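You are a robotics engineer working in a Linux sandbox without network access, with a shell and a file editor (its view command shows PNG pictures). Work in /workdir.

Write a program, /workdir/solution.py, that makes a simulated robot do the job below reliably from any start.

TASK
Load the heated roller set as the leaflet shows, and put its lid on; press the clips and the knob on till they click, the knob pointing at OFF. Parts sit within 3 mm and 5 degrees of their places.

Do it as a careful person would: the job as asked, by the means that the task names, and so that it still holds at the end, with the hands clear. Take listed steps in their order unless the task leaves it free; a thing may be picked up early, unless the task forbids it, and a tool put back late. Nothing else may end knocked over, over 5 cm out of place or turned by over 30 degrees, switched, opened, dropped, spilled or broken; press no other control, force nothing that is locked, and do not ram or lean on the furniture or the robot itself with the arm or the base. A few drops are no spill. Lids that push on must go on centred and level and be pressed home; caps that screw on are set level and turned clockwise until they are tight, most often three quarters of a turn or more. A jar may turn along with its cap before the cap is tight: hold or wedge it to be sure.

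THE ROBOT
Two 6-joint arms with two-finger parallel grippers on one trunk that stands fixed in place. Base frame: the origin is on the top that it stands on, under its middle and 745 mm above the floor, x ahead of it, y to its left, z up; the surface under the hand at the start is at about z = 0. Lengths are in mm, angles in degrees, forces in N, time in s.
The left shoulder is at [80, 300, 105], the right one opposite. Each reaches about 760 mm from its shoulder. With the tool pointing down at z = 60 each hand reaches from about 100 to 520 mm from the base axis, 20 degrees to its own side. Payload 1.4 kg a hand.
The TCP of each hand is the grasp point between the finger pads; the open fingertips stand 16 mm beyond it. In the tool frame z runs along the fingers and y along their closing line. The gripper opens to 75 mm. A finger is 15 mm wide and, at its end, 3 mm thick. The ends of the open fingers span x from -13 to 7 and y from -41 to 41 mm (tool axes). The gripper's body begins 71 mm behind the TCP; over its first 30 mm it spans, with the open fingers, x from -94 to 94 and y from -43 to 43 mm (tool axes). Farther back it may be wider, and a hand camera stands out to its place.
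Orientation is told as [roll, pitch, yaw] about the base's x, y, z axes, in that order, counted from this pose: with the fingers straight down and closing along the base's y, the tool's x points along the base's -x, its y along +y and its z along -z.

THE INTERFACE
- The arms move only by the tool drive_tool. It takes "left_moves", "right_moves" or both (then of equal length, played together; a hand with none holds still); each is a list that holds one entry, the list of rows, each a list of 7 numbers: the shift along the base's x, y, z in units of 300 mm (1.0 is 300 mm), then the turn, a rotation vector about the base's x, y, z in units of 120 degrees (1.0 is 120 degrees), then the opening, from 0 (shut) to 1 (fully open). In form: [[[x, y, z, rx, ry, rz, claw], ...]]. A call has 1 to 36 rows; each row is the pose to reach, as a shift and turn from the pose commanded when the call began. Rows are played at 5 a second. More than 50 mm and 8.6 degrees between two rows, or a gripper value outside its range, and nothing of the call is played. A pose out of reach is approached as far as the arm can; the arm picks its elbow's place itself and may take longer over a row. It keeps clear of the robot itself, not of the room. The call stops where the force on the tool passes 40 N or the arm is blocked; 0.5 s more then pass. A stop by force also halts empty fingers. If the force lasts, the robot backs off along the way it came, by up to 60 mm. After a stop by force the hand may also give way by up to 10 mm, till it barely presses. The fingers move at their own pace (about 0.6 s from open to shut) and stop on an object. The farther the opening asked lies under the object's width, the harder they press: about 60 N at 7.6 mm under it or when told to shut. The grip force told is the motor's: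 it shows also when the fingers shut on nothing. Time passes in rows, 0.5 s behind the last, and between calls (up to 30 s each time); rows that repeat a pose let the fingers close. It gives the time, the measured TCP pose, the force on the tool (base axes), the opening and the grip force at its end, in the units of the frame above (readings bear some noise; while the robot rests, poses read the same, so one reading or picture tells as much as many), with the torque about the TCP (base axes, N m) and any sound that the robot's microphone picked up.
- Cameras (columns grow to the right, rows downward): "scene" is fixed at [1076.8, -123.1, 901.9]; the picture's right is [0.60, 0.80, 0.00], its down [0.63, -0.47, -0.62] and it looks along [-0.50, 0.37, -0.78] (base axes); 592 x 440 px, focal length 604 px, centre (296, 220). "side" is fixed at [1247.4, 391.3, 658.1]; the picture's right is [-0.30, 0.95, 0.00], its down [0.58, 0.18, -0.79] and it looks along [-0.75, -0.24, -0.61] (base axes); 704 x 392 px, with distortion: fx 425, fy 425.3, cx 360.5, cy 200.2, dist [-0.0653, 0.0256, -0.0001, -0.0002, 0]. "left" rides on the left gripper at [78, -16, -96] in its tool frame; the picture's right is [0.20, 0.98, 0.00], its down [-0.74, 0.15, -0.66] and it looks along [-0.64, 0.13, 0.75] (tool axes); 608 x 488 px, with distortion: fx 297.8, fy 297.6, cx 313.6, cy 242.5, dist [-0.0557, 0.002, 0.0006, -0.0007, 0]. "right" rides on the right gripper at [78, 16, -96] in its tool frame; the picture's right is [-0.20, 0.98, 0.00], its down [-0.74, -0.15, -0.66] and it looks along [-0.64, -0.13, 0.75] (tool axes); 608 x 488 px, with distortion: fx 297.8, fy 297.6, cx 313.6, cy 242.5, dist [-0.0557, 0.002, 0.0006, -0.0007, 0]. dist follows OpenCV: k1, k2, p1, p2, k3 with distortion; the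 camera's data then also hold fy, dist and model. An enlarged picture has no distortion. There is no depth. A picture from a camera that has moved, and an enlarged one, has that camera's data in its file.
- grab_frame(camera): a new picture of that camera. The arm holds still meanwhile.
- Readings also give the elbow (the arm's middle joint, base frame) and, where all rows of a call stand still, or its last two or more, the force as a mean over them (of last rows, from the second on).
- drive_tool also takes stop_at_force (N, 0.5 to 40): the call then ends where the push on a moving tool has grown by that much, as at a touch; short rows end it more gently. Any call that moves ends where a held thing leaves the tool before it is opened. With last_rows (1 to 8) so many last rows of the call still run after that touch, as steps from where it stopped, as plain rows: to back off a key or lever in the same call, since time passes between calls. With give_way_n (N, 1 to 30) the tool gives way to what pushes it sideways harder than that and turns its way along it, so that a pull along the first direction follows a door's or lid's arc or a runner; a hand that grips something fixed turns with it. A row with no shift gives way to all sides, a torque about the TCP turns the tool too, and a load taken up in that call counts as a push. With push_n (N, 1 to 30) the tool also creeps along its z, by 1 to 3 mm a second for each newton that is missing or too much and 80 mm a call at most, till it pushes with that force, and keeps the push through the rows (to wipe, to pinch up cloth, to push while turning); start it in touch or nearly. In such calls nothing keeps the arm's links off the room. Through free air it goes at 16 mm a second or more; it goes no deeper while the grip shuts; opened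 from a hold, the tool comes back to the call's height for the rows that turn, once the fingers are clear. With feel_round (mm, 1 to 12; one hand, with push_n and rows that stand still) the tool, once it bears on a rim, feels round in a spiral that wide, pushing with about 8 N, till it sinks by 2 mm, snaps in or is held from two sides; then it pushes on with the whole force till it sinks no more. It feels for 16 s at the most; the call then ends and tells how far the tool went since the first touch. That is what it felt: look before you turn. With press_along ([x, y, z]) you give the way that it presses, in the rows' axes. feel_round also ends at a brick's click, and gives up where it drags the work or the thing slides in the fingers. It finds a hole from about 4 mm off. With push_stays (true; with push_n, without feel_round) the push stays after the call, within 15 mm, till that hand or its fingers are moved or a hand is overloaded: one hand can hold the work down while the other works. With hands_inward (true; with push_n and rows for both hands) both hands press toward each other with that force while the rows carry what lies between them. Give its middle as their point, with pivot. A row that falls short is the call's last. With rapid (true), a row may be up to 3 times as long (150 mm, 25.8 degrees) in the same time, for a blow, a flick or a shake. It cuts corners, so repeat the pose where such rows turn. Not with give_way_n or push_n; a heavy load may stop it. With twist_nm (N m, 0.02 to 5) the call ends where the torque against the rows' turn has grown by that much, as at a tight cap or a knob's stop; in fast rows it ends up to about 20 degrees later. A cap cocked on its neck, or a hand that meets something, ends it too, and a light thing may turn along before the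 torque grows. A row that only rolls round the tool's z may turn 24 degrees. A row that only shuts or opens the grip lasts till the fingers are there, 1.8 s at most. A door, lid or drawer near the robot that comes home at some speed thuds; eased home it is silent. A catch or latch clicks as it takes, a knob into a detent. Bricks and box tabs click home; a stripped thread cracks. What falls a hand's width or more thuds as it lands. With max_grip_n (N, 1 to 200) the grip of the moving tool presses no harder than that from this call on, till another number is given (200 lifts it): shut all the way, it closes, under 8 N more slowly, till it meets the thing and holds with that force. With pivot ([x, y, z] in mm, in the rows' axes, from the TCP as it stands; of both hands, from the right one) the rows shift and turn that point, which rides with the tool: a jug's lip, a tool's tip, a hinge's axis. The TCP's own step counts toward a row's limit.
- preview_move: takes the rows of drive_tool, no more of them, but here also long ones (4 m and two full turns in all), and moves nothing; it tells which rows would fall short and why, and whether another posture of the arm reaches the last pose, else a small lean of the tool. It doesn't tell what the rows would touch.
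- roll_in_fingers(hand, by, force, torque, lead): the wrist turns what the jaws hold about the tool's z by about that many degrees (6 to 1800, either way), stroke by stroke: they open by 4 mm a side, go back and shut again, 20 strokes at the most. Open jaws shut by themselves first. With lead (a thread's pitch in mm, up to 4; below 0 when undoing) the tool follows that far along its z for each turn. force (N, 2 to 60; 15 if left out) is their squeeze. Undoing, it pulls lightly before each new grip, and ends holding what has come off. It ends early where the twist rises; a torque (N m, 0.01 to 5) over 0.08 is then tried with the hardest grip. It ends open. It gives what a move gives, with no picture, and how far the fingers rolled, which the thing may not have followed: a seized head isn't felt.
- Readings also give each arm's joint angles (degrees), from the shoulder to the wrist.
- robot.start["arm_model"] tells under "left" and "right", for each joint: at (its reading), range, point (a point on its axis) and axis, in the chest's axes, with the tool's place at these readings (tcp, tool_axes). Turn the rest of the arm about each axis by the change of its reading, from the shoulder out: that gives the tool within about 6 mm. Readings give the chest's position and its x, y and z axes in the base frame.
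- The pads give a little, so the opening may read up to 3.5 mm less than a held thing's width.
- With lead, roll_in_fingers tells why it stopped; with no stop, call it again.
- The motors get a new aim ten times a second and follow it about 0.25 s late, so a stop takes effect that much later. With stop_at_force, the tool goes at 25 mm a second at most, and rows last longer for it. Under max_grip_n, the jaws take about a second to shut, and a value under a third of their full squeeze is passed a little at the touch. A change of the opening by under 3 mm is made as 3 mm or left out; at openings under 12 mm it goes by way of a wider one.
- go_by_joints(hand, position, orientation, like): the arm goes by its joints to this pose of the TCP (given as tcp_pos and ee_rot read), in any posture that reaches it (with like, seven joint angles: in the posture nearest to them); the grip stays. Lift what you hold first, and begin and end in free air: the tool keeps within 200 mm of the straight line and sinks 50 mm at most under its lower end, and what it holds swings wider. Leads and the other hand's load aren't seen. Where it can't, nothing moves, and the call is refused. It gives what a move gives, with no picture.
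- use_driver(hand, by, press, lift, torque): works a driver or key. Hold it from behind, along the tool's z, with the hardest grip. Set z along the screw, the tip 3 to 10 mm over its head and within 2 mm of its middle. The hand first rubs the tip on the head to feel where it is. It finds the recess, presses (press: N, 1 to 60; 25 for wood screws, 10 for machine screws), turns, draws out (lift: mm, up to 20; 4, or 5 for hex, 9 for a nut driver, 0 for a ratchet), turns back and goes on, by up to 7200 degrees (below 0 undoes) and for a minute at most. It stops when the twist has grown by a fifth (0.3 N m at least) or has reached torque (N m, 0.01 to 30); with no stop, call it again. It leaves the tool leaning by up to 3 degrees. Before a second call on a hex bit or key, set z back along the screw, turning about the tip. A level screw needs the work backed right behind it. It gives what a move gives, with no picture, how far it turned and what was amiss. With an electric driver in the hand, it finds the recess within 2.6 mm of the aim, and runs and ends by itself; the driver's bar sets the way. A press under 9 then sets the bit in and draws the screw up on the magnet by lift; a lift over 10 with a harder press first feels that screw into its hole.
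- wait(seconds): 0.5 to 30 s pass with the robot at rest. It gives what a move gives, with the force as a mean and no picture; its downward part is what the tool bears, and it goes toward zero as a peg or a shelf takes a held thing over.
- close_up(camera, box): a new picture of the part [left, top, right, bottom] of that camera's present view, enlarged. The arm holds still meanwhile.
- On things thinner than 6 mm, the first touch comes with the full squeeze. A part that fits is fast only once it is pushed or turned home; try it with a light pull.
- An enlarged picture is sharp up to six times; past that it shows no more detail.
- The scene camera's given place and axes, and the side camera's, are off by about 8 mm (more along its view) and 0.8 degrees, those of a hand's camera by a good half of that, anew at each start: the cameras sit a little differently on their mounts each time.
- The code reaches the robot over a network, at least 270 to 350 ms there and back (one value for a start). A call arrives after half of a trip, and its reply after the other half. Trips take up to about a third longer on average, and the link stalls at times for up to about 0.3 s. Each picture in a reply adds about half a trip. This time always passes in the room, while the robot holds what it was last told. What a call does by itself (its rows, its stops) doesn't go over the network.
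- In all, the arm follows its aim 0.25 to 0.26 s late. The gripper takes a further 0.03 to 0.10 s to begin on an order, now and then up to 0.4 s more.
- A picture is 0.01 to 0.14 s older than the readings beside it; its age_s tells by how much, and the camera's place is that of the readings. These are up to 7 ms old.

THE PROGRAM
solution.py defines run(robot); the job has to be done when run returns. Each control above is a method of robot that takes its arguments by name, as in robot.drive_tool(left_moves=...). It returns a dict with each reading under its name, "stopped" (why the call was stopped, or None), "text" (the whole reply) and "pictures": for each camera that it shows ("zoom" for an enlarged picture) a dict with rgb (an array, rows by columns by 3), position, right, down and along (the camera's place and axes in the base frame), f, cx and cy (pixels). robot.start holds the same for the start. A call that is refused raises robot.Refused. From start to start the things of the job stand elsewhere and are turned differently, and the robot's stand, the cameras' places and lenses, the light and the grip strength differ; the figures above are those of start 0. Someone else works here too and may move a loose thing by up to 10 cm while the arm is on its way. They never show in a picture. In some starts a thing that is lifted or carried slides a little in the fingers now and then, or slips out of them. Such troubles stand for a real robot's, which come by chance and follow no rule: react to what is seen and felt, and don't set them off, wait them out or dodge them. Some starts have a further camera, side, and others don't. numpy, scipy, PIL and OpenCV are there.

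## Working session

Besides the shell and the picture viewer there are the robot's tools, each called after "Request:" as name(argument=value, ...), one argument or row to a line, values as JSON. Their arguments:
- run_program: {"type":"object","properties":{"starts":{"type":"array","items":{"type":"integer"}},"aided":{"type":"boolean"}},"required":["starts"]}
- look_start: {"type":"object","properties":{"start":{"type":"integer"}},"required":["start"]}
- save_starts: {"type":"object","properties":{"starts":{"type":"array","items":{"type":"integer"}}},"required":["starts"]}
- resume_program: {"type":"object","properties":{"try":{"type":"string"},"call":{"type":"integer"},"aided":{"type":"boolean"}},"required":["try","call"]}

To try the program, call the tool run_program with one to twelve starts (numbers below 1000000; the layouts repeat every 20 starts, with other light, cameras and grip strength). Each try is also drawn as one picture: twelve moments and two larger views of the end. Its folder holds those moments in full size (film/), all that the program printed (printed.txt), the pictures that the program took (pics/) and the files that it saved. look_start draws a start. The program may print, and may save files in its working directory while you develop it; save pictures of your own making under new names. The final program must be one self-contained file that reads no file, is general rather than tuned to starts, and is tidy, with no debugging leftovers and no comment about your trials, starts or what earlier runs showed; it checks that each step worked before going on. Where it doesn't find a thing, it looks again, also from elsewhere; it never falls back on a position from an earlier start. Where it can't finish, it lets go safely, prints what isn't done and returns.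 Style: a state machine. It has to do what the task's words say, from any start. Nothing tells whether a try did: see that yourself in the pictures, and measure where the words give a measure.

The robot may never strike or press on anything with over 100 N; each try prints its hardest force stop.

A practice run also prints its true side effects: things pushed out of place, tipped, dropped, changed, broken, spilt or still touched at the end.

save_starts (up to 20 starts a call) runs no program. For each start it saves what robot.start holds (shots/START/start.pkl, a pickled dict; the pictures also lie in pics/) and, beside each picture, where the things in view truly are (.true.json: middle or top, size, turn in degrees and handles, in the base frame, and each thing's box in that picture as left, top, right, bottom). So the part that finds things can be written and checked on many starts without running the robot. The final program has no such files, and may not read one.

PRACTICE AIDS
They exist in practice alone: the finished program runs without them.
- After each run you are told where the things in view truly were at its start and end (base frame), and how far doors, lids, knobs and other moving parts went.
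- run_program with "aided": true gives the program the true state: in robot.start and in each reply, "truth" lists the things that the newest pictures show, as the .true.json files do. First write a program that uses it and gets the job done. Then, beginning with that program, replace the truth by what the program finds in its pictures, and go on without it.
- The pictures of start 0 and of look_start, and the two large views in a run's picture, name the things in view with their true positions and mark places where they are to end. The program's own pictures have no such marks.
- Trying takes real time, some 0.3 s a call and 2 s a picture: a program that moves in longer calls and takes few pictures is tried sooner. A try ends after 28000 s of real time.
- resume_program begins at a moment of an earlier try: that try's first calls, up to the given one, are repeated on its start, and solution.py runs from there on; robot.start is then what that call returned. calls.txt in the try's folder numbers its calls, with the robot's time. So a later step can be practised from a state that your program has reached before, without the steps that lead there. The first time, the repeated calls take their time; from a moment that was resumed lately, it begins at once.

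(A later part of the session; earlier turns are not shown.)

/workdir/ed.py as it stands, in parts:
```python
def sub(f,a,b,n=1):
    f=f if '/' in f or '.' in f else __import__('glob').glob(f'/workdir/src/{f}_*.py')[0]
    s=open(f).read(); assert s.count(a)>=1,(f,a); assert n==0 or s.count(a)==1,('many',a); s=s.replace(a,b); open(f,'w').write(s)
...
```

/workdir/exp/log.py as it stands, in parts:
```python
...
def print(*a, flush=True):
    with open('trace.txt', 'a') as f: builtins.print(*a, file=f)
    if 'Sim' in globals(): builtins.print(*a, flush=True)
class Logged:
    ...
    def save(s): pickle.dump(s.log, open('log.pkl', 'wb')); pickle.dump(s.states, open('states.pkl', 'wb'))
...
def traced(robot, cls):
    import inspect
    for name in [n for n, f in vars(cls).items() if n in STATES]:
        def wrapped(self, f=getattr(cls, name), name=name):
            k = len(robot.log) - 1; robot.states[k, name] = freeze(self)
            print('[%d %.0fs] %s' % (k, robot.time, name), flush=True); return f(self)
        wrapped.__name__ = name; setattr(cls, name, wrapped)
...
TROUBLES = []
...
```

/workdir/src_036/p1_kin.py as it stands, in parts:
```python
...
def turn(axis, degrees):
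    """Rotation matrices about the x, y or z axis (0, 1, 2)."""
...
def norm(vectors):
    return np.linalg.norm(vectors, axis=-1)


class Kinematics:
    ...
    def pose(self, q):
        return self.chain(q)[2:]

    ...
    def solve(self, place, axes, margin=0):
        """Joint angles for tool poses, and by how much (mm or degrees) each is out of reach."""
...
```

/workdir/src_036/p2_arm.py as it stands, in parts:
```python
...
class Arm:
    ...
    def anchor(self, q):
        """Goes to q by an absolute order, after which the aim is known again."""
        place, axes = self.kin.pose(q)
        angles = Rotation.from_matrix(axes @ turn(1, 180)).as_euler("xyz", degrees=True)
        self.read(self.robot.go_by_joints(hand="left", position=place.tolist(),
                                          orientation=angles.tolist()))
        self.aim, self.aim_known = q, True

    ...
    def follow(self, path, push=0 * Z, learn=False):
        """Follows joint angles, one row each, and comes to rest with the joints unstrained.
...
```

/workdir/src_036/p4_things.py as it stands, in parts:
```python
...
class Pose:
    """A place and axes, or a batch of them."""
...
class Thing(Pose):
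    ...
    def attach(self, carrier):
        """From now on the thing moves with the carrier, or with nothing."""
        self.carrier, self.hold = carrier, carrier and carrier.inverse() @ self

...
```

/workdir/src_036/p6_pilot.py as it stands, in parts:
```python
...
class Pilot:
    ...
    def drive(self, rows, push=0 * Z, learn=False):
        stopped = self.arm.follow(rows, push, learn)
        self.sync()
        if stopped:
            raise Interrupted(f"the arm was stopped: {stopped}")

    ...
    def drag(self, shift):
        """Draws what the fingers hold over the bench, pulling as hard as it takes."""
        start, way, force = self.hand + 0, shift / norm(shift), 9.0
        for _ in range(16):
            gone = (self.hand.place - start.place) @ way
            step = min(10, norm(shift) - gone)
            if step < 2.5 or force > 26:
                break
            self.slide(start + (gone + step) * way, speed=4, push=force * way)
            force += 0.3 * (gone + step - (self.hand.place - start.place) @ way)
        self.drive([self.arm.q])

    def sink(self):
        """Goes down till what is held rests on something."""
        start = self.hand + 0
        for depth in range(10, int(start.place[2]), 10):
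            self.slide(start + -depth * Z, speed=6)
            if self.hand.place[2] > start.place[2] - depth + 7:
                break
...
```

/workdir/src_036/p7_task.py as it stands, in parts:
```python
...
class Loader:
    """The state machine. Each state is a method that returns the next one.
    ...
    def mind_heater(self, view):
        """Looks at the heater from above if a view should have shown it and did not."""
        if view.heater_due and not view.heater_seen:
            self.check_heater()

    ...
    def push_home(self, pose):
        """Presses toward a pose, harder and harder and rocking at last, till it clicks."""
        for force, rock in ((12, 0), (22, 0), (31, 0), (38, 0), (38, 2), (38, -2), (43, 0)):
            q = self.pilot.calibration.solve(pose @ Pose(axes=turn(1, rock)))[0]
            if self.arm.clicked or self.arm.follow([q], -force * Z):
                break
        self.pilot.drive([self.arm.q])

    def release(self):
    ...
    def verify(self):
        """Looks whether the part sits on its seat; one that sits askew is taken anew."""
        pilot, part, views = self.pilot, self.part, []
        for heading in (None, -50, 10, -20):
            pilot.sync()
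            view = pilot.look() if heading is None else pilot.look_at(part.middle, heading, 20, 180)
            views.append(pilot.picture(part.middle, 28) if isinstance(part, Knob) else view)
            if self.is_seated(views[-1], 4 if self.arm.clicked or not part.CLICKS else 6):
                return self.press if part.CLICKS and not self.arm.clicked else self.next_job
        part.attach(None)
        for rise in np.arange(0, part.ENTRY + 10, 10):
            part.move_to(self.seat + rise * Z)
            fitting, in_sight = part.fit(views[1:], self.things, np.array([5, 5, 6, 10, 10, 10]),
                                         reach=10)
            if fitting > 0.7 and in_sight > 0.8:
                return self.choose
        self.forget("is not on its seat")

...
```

```bash
cd /workdir && sed -n 318,510p src/p7_task.py; cat exp/e32.py; cat exp/log.py
```

```text
                break
        return score > 0

    def choose(self):
        """A part that sits badly on the heater comes first, and one that has fallen over last."""
        parts = self.loose(self.job.name)
        if not parts:
            return self.search
        if self.overreach > 0 and self.pulls:
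            return self.pull_heater
        parts = ([part for part in parts if part.place[2] > Heater.DECK - 10]
                 or [part for part in parts if not (part.lies or part.doubtful)] or parts)
        for self.part in parts:
            if isinstance(self.part, FallenRoller):
                return self.tell_ends
            if self.part.doubtful:
                return self.examine
        if self.pick(parts):
            return self.approach
        return self.stretch if isinstance(self.part, Lid) else self.make_room

    def make_room(self):
        """Takes a fallen part any way it can, or else moves the heater or a neighbour off."""
        if self.part.lies and isinstance(self.part, (Roller, Clip)):
            for by_ends in (False, True):
                self.take_for(self.part.as_fallen(by_ends), self.part)
                if self.pick([self.part]):
                    return self.approach
        x, y, z = self.heater.local(self.part.middle)
        if self.pulls and abs(x) < 175 and 95 < y < 135 and z < Heater.DECK:
            return self.push_heater
        stuck = self.part
        for other in sorted(self.loose(), key=lambda other: norm(other.middle - stuck.middle))[1:]:
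            near = norm(other.middle - stuck.middle) < self.ELBOW_ROOM
            if near and not isinstance(other, Lid) and self.pick([other]):
                return self.approach
        self.part = stuck
        self.forget("is out of reach")

    def approach(self):
        pilot, part, planned = self.pilot, self.part, self.part + 0
        self.arm.opening = part.width + self.gap
        pilot.go(part @ self.grasp_pose + 38 * Z)
        self.confirm(pilot.look())
        change = planned.inverse() @ part
        if norm(change.place) > 6 or norm(spin_of(change.axes)) > 8:
            return self.choose
        if self.gap < 16:
            pilot.settle(part @ self.grasp_pose + 28 * Z, within=1, tries=3)
        pilot.slide(part @ self.grasp_pose)
        if self.hand.place[2] > (part @ self.grasp_pose).place[2] + 14:
            raise Interrupted(f"a finger landed beside the {part.name}")
        if not self.review(pilot.look()):
            raise Interrupted("things are not where they were")
        pilot.settle(part @ self.grasp_pose, within=1.3, tries=3)
        return self.grasp

    # The heater, and the far lid

    def pull_heater(self):
        """Draws the heater a little toward the robot."""
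        return self.move_heater(Heater.POSTS[PINK, 0], [0], -min(self.overreach + 16, 35) * X)

    def push_heater(self):
        """Pushes the heater a little aside, so that a finger fits between it and the part.

        The push aims at its middle, so that it does not turn.
        """
        post = Heater.POSTS[TEAL, 1]
        return self.move_heater(post, range(-100, -49, 5), post * [-0.42, -0.42, 0])

    def move_heater(self, post, headings, shift):
        """Shifts the heater by a post or the roller on it, with the hand well along the force."""
        pilot = self.pilot
        self.pulls -= 1
        self.arm.opening = 36
        axes = hand_axes(*np.transpose(list(product(headings, range(40, 65, 4)))))
        grips = Pose(np.tile(post + 34 * Z, (len(axes), 1)), axes)
        scores = pilot.rate(self.heater @ grips, 48, self.arm.opening)
        if scores.max() < 0:
            return self.choose
        along = abs(axes[..., 2] @ shift) / norm(shift)
        grip = grips[((scores > 0) * (scores + 60 * along)).argmax()]
        pilot.go(self.heater @ grip + 48 * Z)
        self.mind_heater(pilot.look())
        pilot.slide(self.heater @ grip)
        pilot.settle(self.heater @ grip, within=1.5, tries=2)
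        pilot.grip(0)
        start = self.hand.place
        try:
            pilot.drag(self.heater.axes @ shift)
        finally:
            pilot.calibration.shift_heater(self.hand.place - start)
            pilot.grip(36)
        pilot.rise(135)
        self.check_heater()
        return self.choose

    def sight_lid(self):
        """Looks behind the heater for the lid."""
        for heading in (-15, 5, -35):
            known = self.loose(Lid.name)
            spot = known[0].middle if known else self.heater.world([275, 60, 50])
            view = self.pilot.look_at(spot, heading, 36, 380)
            if self.pilot.held:
                self.check_hold(view)
            self.review(view)
            if not self.loose(Lid.name):
                self.discover(view, Lid, *(k + np.arange(-120, 121, 40) for k in spot[:2]), [MAT])
            for lid in self.loose(Lid.name):
                if self.locate(view, lid):
                    return lid
        raise Interrupted("the lid is not to be seen")

    def plan_pinch(self, lid):
        """The best pose for taking the lid's handle by the fingertips, and what it lacks.

        The camera then hangs low before the lid, and needs room beside the heater.
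        """
        pilot = self.pilot
        lean, swing, depth = np.transpose(list(product(range(60, 87, 2), range(-25, 11, 5),
                                                       (11, 8, 5, 2))))
        axes = hand_axes(bearing(lid.place - pilot.kin.base) + swing, lean)
        poses = Pose(lid.world(Lid.NECK * Z) + (depth - Hand.TIP)[:, None] * axes[..., 2], axes)
        q, short = pilot.calibration.solve(poses)
        gone = [part for part in self.loose() if part is not lid]
        room = pilot.room(q, lid.width + 16, loaded=False, without=gone)
        lack = (np.maximum(11 - depth, 0) + 0.7 * np.maximum(40 - q[:, 2], 0)
                + np.maximum(12 - room, 0) + 100 * ((short > 0.1) | (room < 2)))
        best = (lack + 0.03 * abs(swing) + 0.03 * lean).argmin()
        return poses[best], lack[best]

    def plan_hook(self, lid):
        """The tool pose that lays the held roller beside the lid's handle, and the stroke.

        The stroke goes sideways and as far inward as the slanted roller can draw the handle.
        """
        pilot, roller = self.pilot, self.part
        inward, aside, _ = self.heater.world(Lid.PARKING) - lid.place
        aside = aside if aside > max(15, -1.5 * inward) else -45
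        stroke = np.array([np.clip(inward, -0.5 * abs(aside), 0), aside, 0])
        skew, slope, roll, overlap, lift = np.transpose(list(product(
            (0, 6, 12, 18), (8, 16, 24), range(0, 360, 10), (18, 12, 6), (2, 6))))
        along = turn(2, bearing(stroke) - np.sign(aside) * (skew + 90))
        feet = lid.place + (along @ np.c_[overlap, np.full(len(lift), -np.sign(aside) * 38),
                                          Lid.TOP + roller.radius + lift][..., None])[..., 0]
        poses = Pose(feet, along @ turn(1, slope - 90) @ turn(2, roll)) @ roller.hold.inverse()
        stroke += 10 * stroke / norm(stroke)
        (q, short), (end, end_short) = (pilot.calibration.solve(poses + k * stroke) for k in (0, 1))
        fine = np.flatnonzero(np.maximum(short, end_short) < 0.1)
        if not len(fine):
            return None, None
        room = np.minimum(pilot.room(q[fine], loaded=False), pilot.room(end[fine], without=[lid]))
        scores = (np.interp(room, (0, 6, 14), (-40, -5, 0)) + 0.6 * np.minimum(q[fine, 2], 44)
                  + (0.8 * overlap - 0.3 * skew - 0.1 * slope - 0.4 * lift)[fine])
        best = fine[scores.argmax()]
        return (poses[best], stroke) if room[scores.argmax()] > 1 else (None, None)

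    def hook(self):
        """Draws the lid into easy reach by its handle, with the held roller as a hook."""
        pilot = self.pilot
        self.job.strokes -= 1
        lid = self.sight_lid()
        lack = self.plan_pinch(lid)[1]
        pose, stroke = self.plan_hook(lid) if lack > 8 - self.job.strokes else (None, None)
        if pose is None:
            self.job.strokes = 0
            return self.carry
        pilot.go(pose + 14 * Z)
        pilot.settle(pose, self.part.hold.place, within=2.5, tries=3, height=0.7)
        way = stroke / norm(stroke)
        pilot.slide(pose + stroke, speed=6, push=1.6 * way - 0.9 * Z)
        lid.place = lid.place + stroke - 10 * way
        pilot.slide(self.hand + (5 * Z - 14 * way))
        pilot.rise(135)
        return self.carry

    def stretch(self):
        """Reaches for a far lid. If it is too far, the last roller comes off to hook it anew."""
        pilot = self.pilot
        lid = self.part = self.sight_lid()
        pose, lack = self.plan_pinch(lid)
        if lack > 50:
            roller = [thing for thing in self.things if isinstance(thing, Roller)][-1]
            self.jobs.insert(0, Job(roller.twin, roller.hold.place, 4))
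            roller.attach(None)
            self.jobs[1].effort += 3 * self.TROUBLE_EFFORT
            return self.choose
        self.arm.opening = lid.width + 16
        pilot.travel(pilot.calibration.solve(pose)[0] - 18 * SHOULDER + 38 * WRIST)
        self.confirm(pilot.look())
        pose, lack = self.plan_pinch(lid)
        if lack > 50:


def odd(robot):
    d = robot.log[-1]; t = [l for l in d['text'].split('\n') if not l.startswith(('left_', 'right_', 'time', 'chest', 'truth', 'left joints', 'stops so'))]
    return '%d t%.1f %s F%s q%s %s' % (len(robot.log) - 1, d['time'], d['left_tcp_pos'], d['left_contact_force'], d['left_joint angles'][1:5], ' / '.join(t)[:260])
def run(robot):
    try:
        robot = Logged(robot); loader = Loader(robot); pilot, arm = loader.pilot, loader.arm
        loader.find_heater(); loader.calibrate(); arm.opening = 0
        for y, forces, how in ((-72, (12, 22, 31, 38), 'rows'), (-72, (22, 31, 38, 38, 38, 43), 'rows'), (-40, (22, 31, 38), 'rows'), (-72, (22, 31, 38), 'anchor'),
                               (-40, (22, 31, 38, 38, 43), 'rows'), (-72, (22, 31, 36), 'rows'), (-72, (22, 31, 38), 'rows')):
            pose = loader.heater @ Pose([-99, y, 51 + 16], hand_axes(0, 13))
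            try:
                pilot.go(pose + 35 * Z); pilot.slide(pose + -1 * Z, speed=8); print('---', y, how, odd(robot))
                q = pilot.calibration.solve(pose + -2 * Z)[0]
                for force in forces:
                    stopped = arm.follow([q], -force * Z); print('push', force, 'far %.0f' % norm(pilot.kin.pose(arm.aim)[0] - pilot.kin.pose(arm.q)[0]), odd(robot))
                    if stopped: break
                if how == 'rows': arm.follow([arm.q])
                else: arm.anchor(arm.q)
                print('unload', odd(robot)); arm.aim, arm.aim_known = arm.q, False
            except (Interrupted, robot.Refused) as e: print('trouble', e); arm.aim, arm.aim_known = arm.q, False
        pilot.rise(150)
    except Exception: print(traceback.format_exc()); builtins.print(traceback.format_exc()[-300:])
    finally: robot.save(); builtins.print('t', robot.time, 'troubles', TROUBLES)


import pickle, time, traceback, io, os, glob
np.set_printoptions(precision=1, suppress=True, linewidth=200, legacy='1.25')
RESUME = None
import builtins
def print(*a, flush=True):
    with open('trace.txt', 'a') as f: builtins.print(*a, file=f)
    if 'Sim' in globals(): builtins.print(*a, flush=True)
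class Logged:
    def __init__(s, robot, first=0):
        s.r = robot; s.start = robot.start; s.Refused = robot.Refused; s.time = 0; s.states = {}
        s.log = [dict(call='none')] * first + [dict({k: v for k, v in robot.start.items() if k != 'pictures'}, call='start')]
    def __getattr__(s, name):
        def call(**k):
            r = getattr(s.r, name)(**k)
            d = {a: b for a, b in r.items() if a != 'pictures'}; d['call'] = name; d['args'] = k
            s.log.append(d); s.time = r.get('time', s.time)
            if r.get('stopped'): print('STOPPED', len(s.log) - 1, r['stopped'])
            if r.get('heard'): print('SOUND', len(s.log) - 1, r['heard'])
            return r
        return call
    def save(s): pickle.dump(s.log, open('log.pkl', 'wb')); pickle.dump(s.states, open('states.pkl', 'wb'))
class Pick(pickle.Pickler):
    def persistent_id(s, o):
        if isinstance(o, Logged): return 'robot'
        if isinstance(o, type) and globals().get(o.__name__) is o and o.__module__ == Loader.__module__: return o.__name__
def freeze(o):
    b = io.BytesIO(); Pick(b).dump(o); return b.getvalue()
def thaw(b, robot):
    u = pickle.Unpickler(io.BytesIO(b)); u.persistent_load = lambda k: robot if k == 'robot' else globals()[k]; return u.load()
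QUIET = ('grasp', 'release', 'insert', 'approach')
def traced(robot, cls):
    import inspect
    for name in [n for n, f in vars(cls).items() if n in STATES]:
        def wrapped(self, f=getattr(cls, name), name=name):
            k = len(robot.log) - 1; robot.states[k, name] = freeze(self)
            print('[%d %.0fs] %s' % (k, robot.time, name), flush=True); return f(self)
        wrapped.__name__ = name; setattr(cls, name, wrapped)
STATES = 'examine push_heater make_room tell_ends find_heater calibrate search choose pull_heater stretch hook approach grasp set_down carry align insert release verify recover press check_lid withdraw put_down'.split()
TROUBLES = []
_int = Interrupted.__init__
def init_(self, why): TROUBLES.append(why[:44]); _int(self, why)
Interrupted.__init__ = init_
_attempt = Loader.attempt
def attempt(self, state):
    def inner():
        try: return state()
        except Interrupted: raise
        except Exception as e: TROUBLES.append('EXC ' + repr(e)[:60]); print(traceback.format_exc()); raise
    inner.__name__ = state.__name__
    return _attempt(self, inner)
Loader.attempt = attempt
_fit = Part.fit
def fit(self, view, *a, **k):
    b = self.place.copy(); r = _fit(self, view, *a, **k)
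    if self.carrier or (r[0] < .6 and r[1] > .35 and self in a[0]): print('    fit', self.name, self.place, '%.2f %.2f' % r, 'moved', self.place - b)
    return r
Part.fit = fit
_look = Pilot.look
def look(self):
    v = _look(self); print('  look #%d' % (len(self.robot.log) - 1), 'due' * int(v.heater_due), 'seen' * int(v.heater_seen), 'at', self.hand.place, 'lean %.0f' % np.degrees(np.arccos(-self.hand.axes[2, 2])), 'heading %.0f' % bearing(self.hand.axes[:, 2]))
    self.robot.log[-1].update(q=v.q, load=v.load, width=v.width, x=self.calibration.x.copy(), cov=self.calibration.cov.astype(np.float32), things=[(type(t).__name__, getattr(t, 'colour', 0), t.place.copy(), t.axes.copy(), type(t.carrier).__name__) for t in self.things])
    return v
Pilot.look = look
def spy(cls, name, tell):
    f = getattr(cls, name)
    def g(self, *a, **k):
        r = f(self, *a, **k)
        try: print(*tell(self, r, *a))
        except Exception as e: print('spy', name, repr(e))
        return r
    g.__name__ = name; setattr(cls, name, g)
def _sw(s): return spin_of(s.seat.axes.T @ s.part.axes)
spy(Loader, 'plan_pinch', lambda s, r, lid: ('pinch', s.heater.local(lid.place), s.pilot.calibration.solve(r[0])[0], 'lack %.1f' % r[1]))
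spy(Loader, 'plan_hook', lambda s, r, lid: ('hook', r[1]))
spy(Loader, 'is_seated', lambda s, r, *a: ('seated', s.part.name, r, s.offset, _sw(s)))
spy(Loader, 'check_lid', lambda s, r: ('lid', r.__name__, s.offset, _sw(s)))
spy(Loader, 'insert', lambda s, r: ('inserted', r.__name__, s.offset))
spy(Loader, 'push_home', lambda s, r, pose: ('pushed', s.arm.force, s.hand.place - pose.place, s.arm.clicked))
spy(Pilot, 'settle', lambda s, r, *a: ('    settled %.1f' % r,))
def truth(robot, word, low=-99):
    for d in robot.log[::-1]:
        if 'truth' in d: return [(t['centre'], t['yaw'], t['tilt']) for t in d['truth'] if word in t['name'] and t['centre'][2] > low]
def script(loader, state): loader.run(getattr(loader, state))
def run(robot):
    try:
        if RESUME:
            name, call, state = RESUME; first = pickle.load(open('/workdir/shots/%s/start.pkl' % 15, 'rb'))
            robot = Logged(robot, call); robot.start = dict(first, **{k: v for k, v in robot.start.items() if k != 'pictures'})
            loader = thaw(pickle.load(open('/workdir/runs/%s/states.pkl' % name, 'rb'))[call, state], robot); traced(robot, Loader)
            script(loader, state)
        else:
            robot = Logged(robot); traced(robot, Loader); loader = Loader(robot); loader.run(loader.find_heater); TROUBLES.append('left %d' % len(loader.jobs))
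    except Exception: print(traceback.format_exc()); builtins.print(traceback.format_exc()[-300:])
    finally: robot.save(); builtins.print('t', robot.time, 'troubles', TROUBLES)
```

```bash
cd /workdir && cat ed.py && grep -n -A7 "anchor" runs/037_start*/trace.txt | cut -c1-230 | head -60; python3 k41.py 2>&1 | tail -15
```

```text
def sub(f,a,b,n=1):
    f=f if '/' in f or '.' in f else __import__('glob').glob(f'/workdir/src/{f}_*.py')[0]
    s=open(f).read(); assert s.count(a)>=1,(f,a); assert n==0 or s.count(a)==1,('many',a); s=s.replace(a,b); open(f,'w').write(s)
def between(f,a,b,new):
    f=f if '/' in f or '.' in f else __import__('glob').glob(f'/workdir/src/{f}_*.py')[0]
    s=open(f).read(); i=s.index(a); j=s.index(b,i+1) if b else len(s); open(f,'w').write(s[:i]+new+s[j:])
runs/037_start1/trace.txt:26:--- -72 anchor 45 t93.4 [454.7, 65.5, 69.3] F[-1.8, 0.9, -2.0] q[42.2, 0.0, 58.6, 67.6] 
runs/037_start1/trace.txt-27-push 22 far 69 46 t95.4 [453.1, 65.5, 65.4] F[-6.5, 3.2, 16.9] q[42.3, 0.0, 59.3, 67.2] 
runs/037_start1/trace.txt-28-push 31 far 93 47 t97.5 [451.8, 66.9, 59.8] F[-1.6, -0.2, 26.6] q[42.8, 0.0, 59.8, 67.2] 
runs/037_start1/trace.txt-29-STOPPED 48 stopped in row 5 (left hand): the arm was blocked (hand on something outside); the commanded pose is now the measured one
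runs/037_start1/trace.txt-30-push 38 far 0 48 t99.7 [453.9, 65.0, 67.8] F[0.5, -1.3, 4.5] q[42.1, 0.0, 59.2, 67.2] stopped in row 5 (left hand): the arm was blocked (hand on something outside); the commanded pose is now the measur
runs/037_start1/trace.txt-31-unload 49 t100.8 [454.4, 65.4, 68.8] F[1.2, -0.2, 1.2] q[42.0, 0.0, 59.1, 67.2] 
runs/037_start1/trace.txt-32---- -40 rows 53 t110.7 [454.8, 96.7, 68.7] F[-3.3, 1.5, -1.6] q[37.7, 0.0, 66.2, 64.1] 
runs/037_start1/trace.txt-33-push 22 far 67 54 t112.8 [453.2, 96.5, 65.7] F[3.1, 0.2, 21.6] q[37.6, 0.0, 67.2, 63.5] 
--
runs/037_start124/trace.txt:27:--- -72 anchor 45 t95.4 [456.7, 34.6, 72.8] F[1.9, -2.0, 0.0] q[44.9, 0.0, 53.3, 68.6] 
runs/037_start124/trace.txt-28-push 22 far 75 46 t97.6 [455.3, 34.7, 67.7] F[0.3, -0.2, 21.0] q[45.1, 0.0, 54.0, 68.2] 
runs/037_start124/trace.txt-29-push 31 far 100 47 t99.5 [452.9, 35.5, 60.8] F[-2.8, 1.0, 25.0] q[45.8, 0.0, 54.3, 68.4] 
runs/037_start124/trace.txt-30-STOPPED 48 stopped in row 5 (left hand): the arm was blocked (hand on something outside); the commanded pose is now the measured one
runs/037_start124/trace.txt-31-push 38 far 0 48 t101.7 [456.0, 34.2, 71.3] F[-0.8, 0.2, 4.0] q[44.8, 0.0, 53.8, 68.2] stopped in row 5 (left hand): the arm was blocked (hand on something outside); the commanded pose is now the mea
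runs/037_start124/trace.txt-32-unload 49 t103.0 [456.4, 34.3, 72.4] F[1.6, -0.7, 0.6] q[44.7, 0.0, 53.7, 68.3] 
runs/037_start124/trace.txt-33---- -40 rows 53 t113.0 [454.7, 67.0, 72.1] F[-1.8, 1.3, -1.4] q[39.1, 0.0, 63.3, 64.1] 
runs/037_start124/trace.txt-34-push 22 far 72 54 t115.0 [453.4, 66.9, 67.4] F[-1.3, -1.3, 19.0] q[39.7, 0.0, 63.4, 64.3] 
--
runs/037_start16/trace.txt:27:--- -72 anchor 45 t96.4 [450.6, 74.9, 67.7] F[2.7, -1.7, 0.1] q[42.6, 0.0, 58.1, 69.8] 
runs/037_start16/trace.txt-28-push 22 far 66 46 t98.5 [449.7, 75.2, 64.6] F[-2.5, 0.7, 20.5] q[43.0, 0.0, 58.2, 69.9] 
runs/037_start16/trace.txt-29-push 31 far 88 47 t100.3 [448.0, 76.7, 58.9] F[-2.2, 1.7, 27.2] q[43.6, 0.0, 58.6, 70.0] 
runs/037_start16/trace.txt-30-push 38 far 108 48 t102.2 [447.2, 76.3, 57.6] F[2.0, -1.3, 34.5] q[43.7, 0.0, 58.7, 69.9] 
runs/037_start16/trace.txt-31-unload 49 t103.8 [450.3, 74.8, 67.0] F[-0.6, -0.5, 3.1] q[42.7, 0.0, 58.2, 69.8] 
runs/037_start16/trace.txt-32---- -40 rows 53 t113.8 [451.2, 106.3, 68.2] F[-1.1, 1.4, -1.2] q[38.1, 0.0, 65.7, 66.3] 
runs/037_start16/trace.txt-33-push 22 far 63 54 t115.8 [450.1, 106.6, 64.8] F[-0.5, 0.5, 20.6] q[38.6, 0.0, 65.7, 66.4] 
runs/037_start16/trace.txt-34-push 31 far 83 55 t117.7 [448.3, 108.5, 58.3] F[-3.4, 1.5, 26.2] q[38.7, 0.0, 66.9, 65.7] 
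--
runs/037_start2/trace.txt:26:--- -72 anchor 45 t96.9 [448.5, 50.2, 69.6] F[3.1, -2.5, 1.3] q[43.6, 0.0, 56.1, 69.3] 
runs/037_start2/trace.txt-27-push 22 far 68 46 t99.0 [446.4, 50.9, 64.5] F[3.8, -2.1, 22.3] q[44.3, 0.0, 56.0, 69.8] 
runs/037_start2/trace.txt-28-push 31 far 93 47 t101.0 [445.6, 51.6, 58.7] F[-5.1, 3.7, 24.8] q[44.7, 0.0, 56.6, 69.3] 
runs/037_start2/trace.txt-29-STOPPED 48 stopped in row 5 (left hand): the arm was blocked (hand on something outside); the commanded pose is now the measured one
runs/037_start2/trace.txt-30-push 38 far 0 48 t103.3 [448.1, 49.9, 68.2] F[-0.7, -0.2, 4.1] q[43.8, 0.0, 56.1, 69.3] stopped in row 5 (left hand): the arm was blocked (hand on something outside); the commanded pose is now the meas
runs/037_start2/trace.txt-31-unload 49 t104.5 [448.3, 50.0, 69.3] F[2.1, -1.0, 0.9] q[43.6, 0.0, 56.1, 69.3] 
runs/037_start2/trace.txt-32---- -40 rows 53 t114.4 [449.3, 80.8, 69.4] F[-1.1, 1.3, -1.2] q[38.8, 0.0, 64.3, 65.4] 
runs/037_start2/trace.txt-33-push 22 far 67 54 t116.5 [448.5, 82.0, 65.0] F[2.8, -1.8, 21.7] q[39.2, 0.0, 64.6, 65.4] 
159
Counter({3: 65, 2: 60, 1: 28, 4: 6})
032_start84 call 418 pushes 4 elbow 79.4 min 79.2 radial max 5.0 end -0.4 unload rows 7 time 2.2 next release
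032_start93 call 371 pushes 4 elbow 73.4 min 72.9 radial max 4.1 end 0.1 unload rows 7 time 2.3 next release
035_start11 call 475 pushes 4 elbow 72.2 min 72.2 radial max 3.1 end -0.2 unload rows 6 time 2.0 next release
035_start3 call 386 pushes 4 elbow 66.2 min 66.0 radial max 3.2 end -0.0 unload rows 7 time 2.2 next release
035_start5 call 389 pushes 4 elbow 63.7 min 63.5 radial max 3.0 end 0.1 unload rows 7 time 0.9 next recover
035_start7 call 435 pushes 4 elbow 76.5 min 76.5 radial max 4.5 end 0.2 unload rows 7 time 2.3 next release
elbow at slot 1 [44, 54, 55, 56, 56, 56, 56, 56, 57, 57, 57, 58, 58, 58, 58, 58, 59, 59, 59, 59, 59, 59, 60, 60, 60, 60, 61, 61, 62, 62, 62, 62, 62, 62, 62, 62, 63, 64, 64, 64, 64, 64, 65, 65, 65, 65, 65, 65, 65, 66, 66, 66, 66, 66, 66, 66, 66, 66, 66, 66]
```

```bash
cd /workdir && python3 - <<'E'
from ed import *
sub('p7','''        """Presses toward a pose, harder and harder and rocking at last, till it clicks."""
        for force, rock in ((12, 0), (22, 0), (31, 0), (38, 0), (38, 2), (38, -2), (43, 0)):
            q = self.pilot.calibration.solve(pose @ Pose(axes=turn(1, rock)))[0]
            if self.arm.clicked or self.arm.follow([q], -force * Z):
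                break
        self.pilot.drive([self.arm.q])
''','''        """Presses toward a pose, harder and harder, till it clicks."""
        q = self.pilot.calibration.solve(pose)[0]
        for force in (12, 22, 31, 38, 43):
            if self.arm.clicked or self.arm.follow([q], -force * Z):
                break
        self.pilot.relax()
''')
sub('p6','''            force += 0.3 * (gone + step - (self.hand.place - start.place) @ way)
        self.drive([self.arm.q])
''','''            force += 0.3 * (gone + step - (self.hand.place - start.place) @ way)
        self.relax()

    def relax(self):
        """Ends a push. The robot may drop an aim that lies far off, so that is undone absolutely."""
        if norm(self.kin.pose(self.arm.aim)[0] - self.kin.pose(self.arm.q)[0]) > 85:
            self.arm.anchor(self.arm.q)
        self.drive([self.arm.q])
''')
sub('p7','''                return self.press if part.CLICKS and not self.arm.clicked else self.next_job
        part.attach(None)
''','''                return self.press if part.CLICKS and not self.arm.clicked else self.next_job
            self.mind_heater(view)
        part.attach(None)
''')
E
sed -i 's|"""Ends a push. The robot may drop an aim that lies far off, so that is undone absolutely."""|"""Ends a push: a deep one by an absolute order, as the robot may drop so far an aim."""|' src/p6_pilot.py
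grep -n "def relax" -A6 src/p6_pilot.py; grep -n "def is_seated" -B1 -A28 src/p7_task.py; cat mk.sh mk3.sh; grep -n "go_by_joints" -A12 *.py | grep -v "^solution\|^final" | head -40
```

```text
270:    def relax(self):
271-        """Ends a push: a deep one by an absolute order, as the robot may drop so far an aim."""
272-        if norm(self.kin.pose(self.arm.aim)[0] - self.kin.pose(self.arm.q)[0]) > 85:
273-            self.arm.anchor(self.arm.q)
274-        self.drive([self.arm.q])
275-
276-    def sink(self):
737-
738:    def is_seated(self, view, within=4):
739-        """Whether a view shows the part on its seat, give or take some mm."""
740-        part = self.part
741-        part.move_to(self.seat)
742-        fitting, in_sight = part.fit([view], self.things, np.array([1.5, 1.5, 4, 1.5, 1.5, 3]))
743-        swing = norm(spin_of(self.seat.axes.T @ part.axes))
744-        return fitting > 0.55 and in_sight > 0.3 and abs(self.offset).max() < within and swing < 8
745-
746-    def verify(self):
747-        """Looks whether the part sits on its seat; one that sits askew is taken anew."""
748-        pilot, part, views = self.pilot, self.part, []
749-        for heading in (None, -50, 10, -20):
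750-            pilot.sync()
751-            view = pilot.look() if heading is None else pilot.look_at(part.middle, heading, 20, 180)
752-            views.append(pilot.picture(part.middle, 28) if isinstance(part, Knob) else view)
753-            if self.is_seated(views[-1], 4 if self.arm.clicked or not part.CLICKS else 6):
754-                return self.press if part.CLICKS and not self.arm.clicked else self.next_job
755-            self.mind_heater(view)
756-        part.attach(None)
757-        for rise in np.arange(0, part.ENTRY + 10, 10):
758-            part.move_to(self.seat + rise * Z)
759-            fitting, in_sight = part.fit(views[1:], self.things, np.array([5, 5, 6, 10, 10, 10]),
760-                                         reach=10)
761-            if fitting > 0.7 and in_sight > 0.8:
762-                return self.choose
763-        self.forget("is not on its seat")
764-
765-    def check_lid(self):
766-        """Measures from two sides how the lid sits; unless it sits well it is taken anew."""
#!/bin/sh
# mk.sh [experiment files]: builds solution.py from the parts
cd /workdir && cat src/p*.py "$@" > solution.py
#!/bin/sh
# mk3.sh name start exp ENV... : one mock run of an experiment
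n=$1; s=$2; e=$3; shift; shift; shift
env "$@" OMP_NUM_THREADS=1 OPENBLAS_NUM_THREADS=1 DRY=/tmp/dry$n timeout 550 python3 sim.py $s exp/log.py $e > /tmp/m_$n.txt 2>&1
dr.py:12:        elif l['call']=='go_by_joints':
dr.py-13-            p=np.array(l['args']['position']); R=Rotation.from_euler('xyz',l['args']['orientation'],degrees=True).as_matrix()@turn(1,180).T
dr.py-14-if __name__=='__main__':
dr.py-15-    for a in sys.argv[1:]:
dr.py-16-        run,x,y=a.split(':'); print(run); dump(run,int(x),int(y))
--
dry.py:17:    def go_by_joints(s,hand,position,orientation,**k):
dry.py-18-        s.p=np.array(position,float); s.R=Ro.from_euler('xyz',orientation,degrees=True).as_matrix()@R0; return s.rep()
dry.py-19-    def wait(s,seconds): s.t+=seconds; return s.rep()
dry.py-20-    def grab_frame(s,camera): s.n+=1; return s.rep()
dry.py-21-    def close_up(s,camera,box): s.n+=1; return s.rep()
dry.py-22-os.makedirs('/tmp/dry',exist_ok=True); os.chdir('/tmp/dry'); m=Mock(); runpy.run_path('/workdir/solution.py')['run'](m); print('dry ok t',m.t,'pics',m.n)
--
e3.py:28:        r=s.take(s.r.go_by_joints(hand='left',position=list(p),orientation=[0,-20,0]),'gbj')
e3.py-29-        s.cp,s.cR=p,R; s.c,_=s.arm.ik(p,R); s.log[-1]['c']=s.c.copy()
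e3.py-30-    def q(s): return np.array(s.last['left_joint angles'])[[0,1,3,4,5,6]]
e3.py-31-    def play(s,cs,g=None,tag='',**kw):
e3.py-32-        if g is not None: s.g=g
e3.py-33-        rows=[]; full=[]; prev=s.c
e3.py-34-        for c in cs: full+=s.path(np.array(c,float),47,8.3,prev); prev=np.array(c,float)
e3.py-35-        for c in full:
e3.py-36-            p,R=s.arm.fk(c)
e3.py-37-            rows.append([float(v) for v in [*((p-s.cp)/300),*(Ro.from_matrix(R@s.cR.T).as_rotvec(degrees=True)/120),s.g]])
e3.py-38-        r=s.take(s.r.drive_tool(left_moves=[rows],**kw),tag)
e3.py-39-        s.cp,s.cR,s.c=p,R,np.array(cs[-1],float); s.log[-1]['c']=s.c.copy()
e3.py-40-        if r['stopped']: print(tag,r['stopped'])
--
--
--
h1.py:6:        if l['call']=='go_by_joints':
h1.py-7-            p=np.array(l['args']['position']); R=Rotation.from_euler('xyz',l['args']['orientation'],degrees=True).as_matrix()@turn(1,180).T
h1.py-8-        elif l['call']=='drive_tool' and p is not None:
h1.py-9-            r=np.array(l['args']['left_moves'][0][-1]); p=p+300*r[:3]; R=spin(120*r[3:6])@R
h1.py-10-            if l['stopped'] or 'out of reach' in l['text']: p=None; continue
h1.py-11-        else: continue
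h1.py-12-        c=kin.solve(p,R)[0]; q=np.array(l['left_joint angles'])[kin.USED]
h1.py-13-        pts,lines,place,_=kin.chain(q)
h1.py-14-        tau=np.cross(lines,place-pts)@np.array(l['left_contact_force'])/1000+lines@np.array(l['left_moment'])
h1.py-15-        out.append((i,q,c,-tau/Arm.STIFFNESS,l['left_joint angles'][2],l))
h1.py-16-    return kin,out
```

```bash
cd /workdir && cat > exp/e33.py <<'E'


def odd(robot):
    d = robot.log[-1]; t = [l for l in d['text'].split('\n') if not l.startswith(('left_', 'right_', 'time', 'chest', 'truth', 'left joints', 'stops so'))]
    return '%d %s t%.1f %s F%s %s' % (len(robot.log) - 1, d['call'][:5], d['time'], d['left_tcp_pos'], d['left_contact_force'], ' / '.join(t)[:90])
COUNT = [0]
def push_home(self, pose):
    robot, arm, pilot = self.pilot.robot, self.arm, self.pilot
    q = pilot.calibration.solve(pose)[0]; COUNT[0] += 1
    top = (38, 43, 38, 31, 43)[(COUNT[0] + int(robot.start['left_tcp_pos'][0] * 10)) % 5]
    print('PH begin', self.part.name, odd(robot)); p0 = np.array(robot.log[-1]['left_tcp_pos'])
    for force in (12, 22, 31, 38, 43):
        if force > top and arm.clicked: break
        stopped = arm.follow([q], -force * Z); print('PH push', force, 'far %.0f' % norm(pilot.kin.pose(arm.aim)[0] - pilot.kin.pose(arm.q)[0]), arm.clicked, odd(robot))
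        if stopped: break
    k = len(robot.log); pilot.relax()
    print('PH relax', [(d['call'][:5], np.array(d['left_tcp_pos']) - p0, d['left_contact_force'][2]) for d in robot.log[k:]])
Loader.push_home = push_home
def run(robot):
    try:
        robot = Logged(robot); traced(robot, Loader); loader = Loader(robot); loader.jobs = loader.jobs[12:17]
        loader.run(loader.find_heater); TROUBLES.append('left %d' % len(loader.jobs))
    except Exception: print(traceback.format_exc()); builtins.print(traceback.format_exc()[-300:])
    finally: robot.save(); builtins.print('t', robot.time, 'troubles', TROUBLES)
E
./mk3.sh e33 3 exp/e33.py; grep -n "PH\|troubles\|Trace\|Error" /tmp/m_e33.txt | cut -c1-200 | tail -30; tail -3 /tmp/m_e33.txt | cut -c1-300
```

```text
41:PH push 22 far 3 True 45 drive t79.1 [429.9, 55.1, 81.2] F[0.6, 0.3, 0.2] 
43:PH push 31 far 3 True 46 drive t81.0 [429.7, 54.8, 81.2] F[0.6, 0.3, 0.2] 
45:PH push 38 far 3 True 47 drive t82.8 [429.8, 54.9, 81.2] F[0.6, 0.3, 0.2] 
47:PH push 43 far 3 True 48 drive t84.7 [429.7, 54.8, 81.2] F[0.6, 0.3, 0.2] 
48:PH relax [('drive', array([-0.1, -0.6,  0.3]), 0.2)]
80:PH begin clip 76 drive t130.5 [429.8, 88.4, 81.6] F[0.6, 0.3, 0.2] 
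81:PH push 12 far 3 False 77 drive t132.4 [429.1, 88.8, 81.6] F[0.6, 0.3, 0.2] 
83:PH push 22 far 3 True 78 drive t134.2 [429.1, 88.8, 81.6] F[0.6, 0.3, 0.2] 
85:PH push 31 far 3 True 79 drive t136.1 [429.1, 88.8, 81.6] F[0.6, 0.3, 0.2] 
87:PH push 38 far 3 True 80 drive t137.9 [429.1, 88.8, 81.6] F[0.6, 0.3, 0.2] 
88:PH relax [('drive', array([-0.7,  0.4,  0. ]), 0.2)]
120:PH begin clip 107 drive t183.5 [427.2, 122.8, 80.7] F[0.6, 0.3, 0.2] 
121:PH push 12 far 3 False 108 drive t185.4 [428.2, 122.3, 81.7] F[0.6, 0.3, 0.2] 
123:PH push 22 far 3 True 109 drive t187.2 [428.2, 122.3, 81.7] F[0.6, 0.3, 0.2] 
125:PH push 31 far 3 True 110 drive t189.1 [428.2, 122.3, 81.7] F[0.6, 0.3, 0.2] 
127:PH push 38 far 3 True 111 drive t190.9 [428.2, 122.3, 81.7] F[0.6, 0.3, 0.2] 
129:PH push 43 far 3 True 112 drive t192.8 [428.2, 122.3, 81.7] F[0.6, 0.3, 0.2] 
130:PH relax [('drive', array([ 1. , -0.5,  1. ]), 0.2)]
162:PH begin clip 139 drive t238.6 [427.5, 156.2, 82.5] F[0.6, 0.3, 0.2] 
163:PH push 12 far 5 False 140 drive t240.4 [425.8, 156.6, 80.6] F[0.6, 0.3, 0.2] 
165:PH push 22 far 2 True 141 drive t242.3 [427.4, 156.0, 82.2] F[0.6, 0.3, 0.2] 
167:PH push 31 far 3 True 142 drive t244.1 [426.8, 156.2, 81.6] F[0.6, 0.3, 0.2] 
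169:PH push 38 far 3 True 143 drive t246.0 [426.8, 156.2, 81.6] F[0.6, 0.3, 0.2] 
170:PH relax [('drive', array([-0.7,  0. , -0.9]), 0.2)]
193:PH begin knob 162 drive t277.9 [427.2, 200.7, 64.3] F[0.6, 0.3, 0.2] 
194:PH push 12 far 3 False 163 drive t279.7 [427.2, 200.7, 64.3] F[0.6, 0.3, 0.2] 
196:PH push 22 far 3 True 164 drive t281.6 [427.2, 200.7, 64.3] F[0.6, 0.3, 0.2] 
198:PH push 31 far 3 True 165 drive t283.4 [427.2, 200.7, 64.3] F[0.6, 0.3, 0.2] 
199:PH relax [('drive', array([0., 0., 0.]), 0.2)]
208:t 297.75000000000006 troubles ['left 0']
[170 288s] withdraw
t 297.75000000000006 troubles ['left 0']
sim time 298 pics 53 calls 173 cpu 20
```

```bash
cd /workdir && ./mk.sh exp/log.py exp/e33.py
```

```text
(no output)
```

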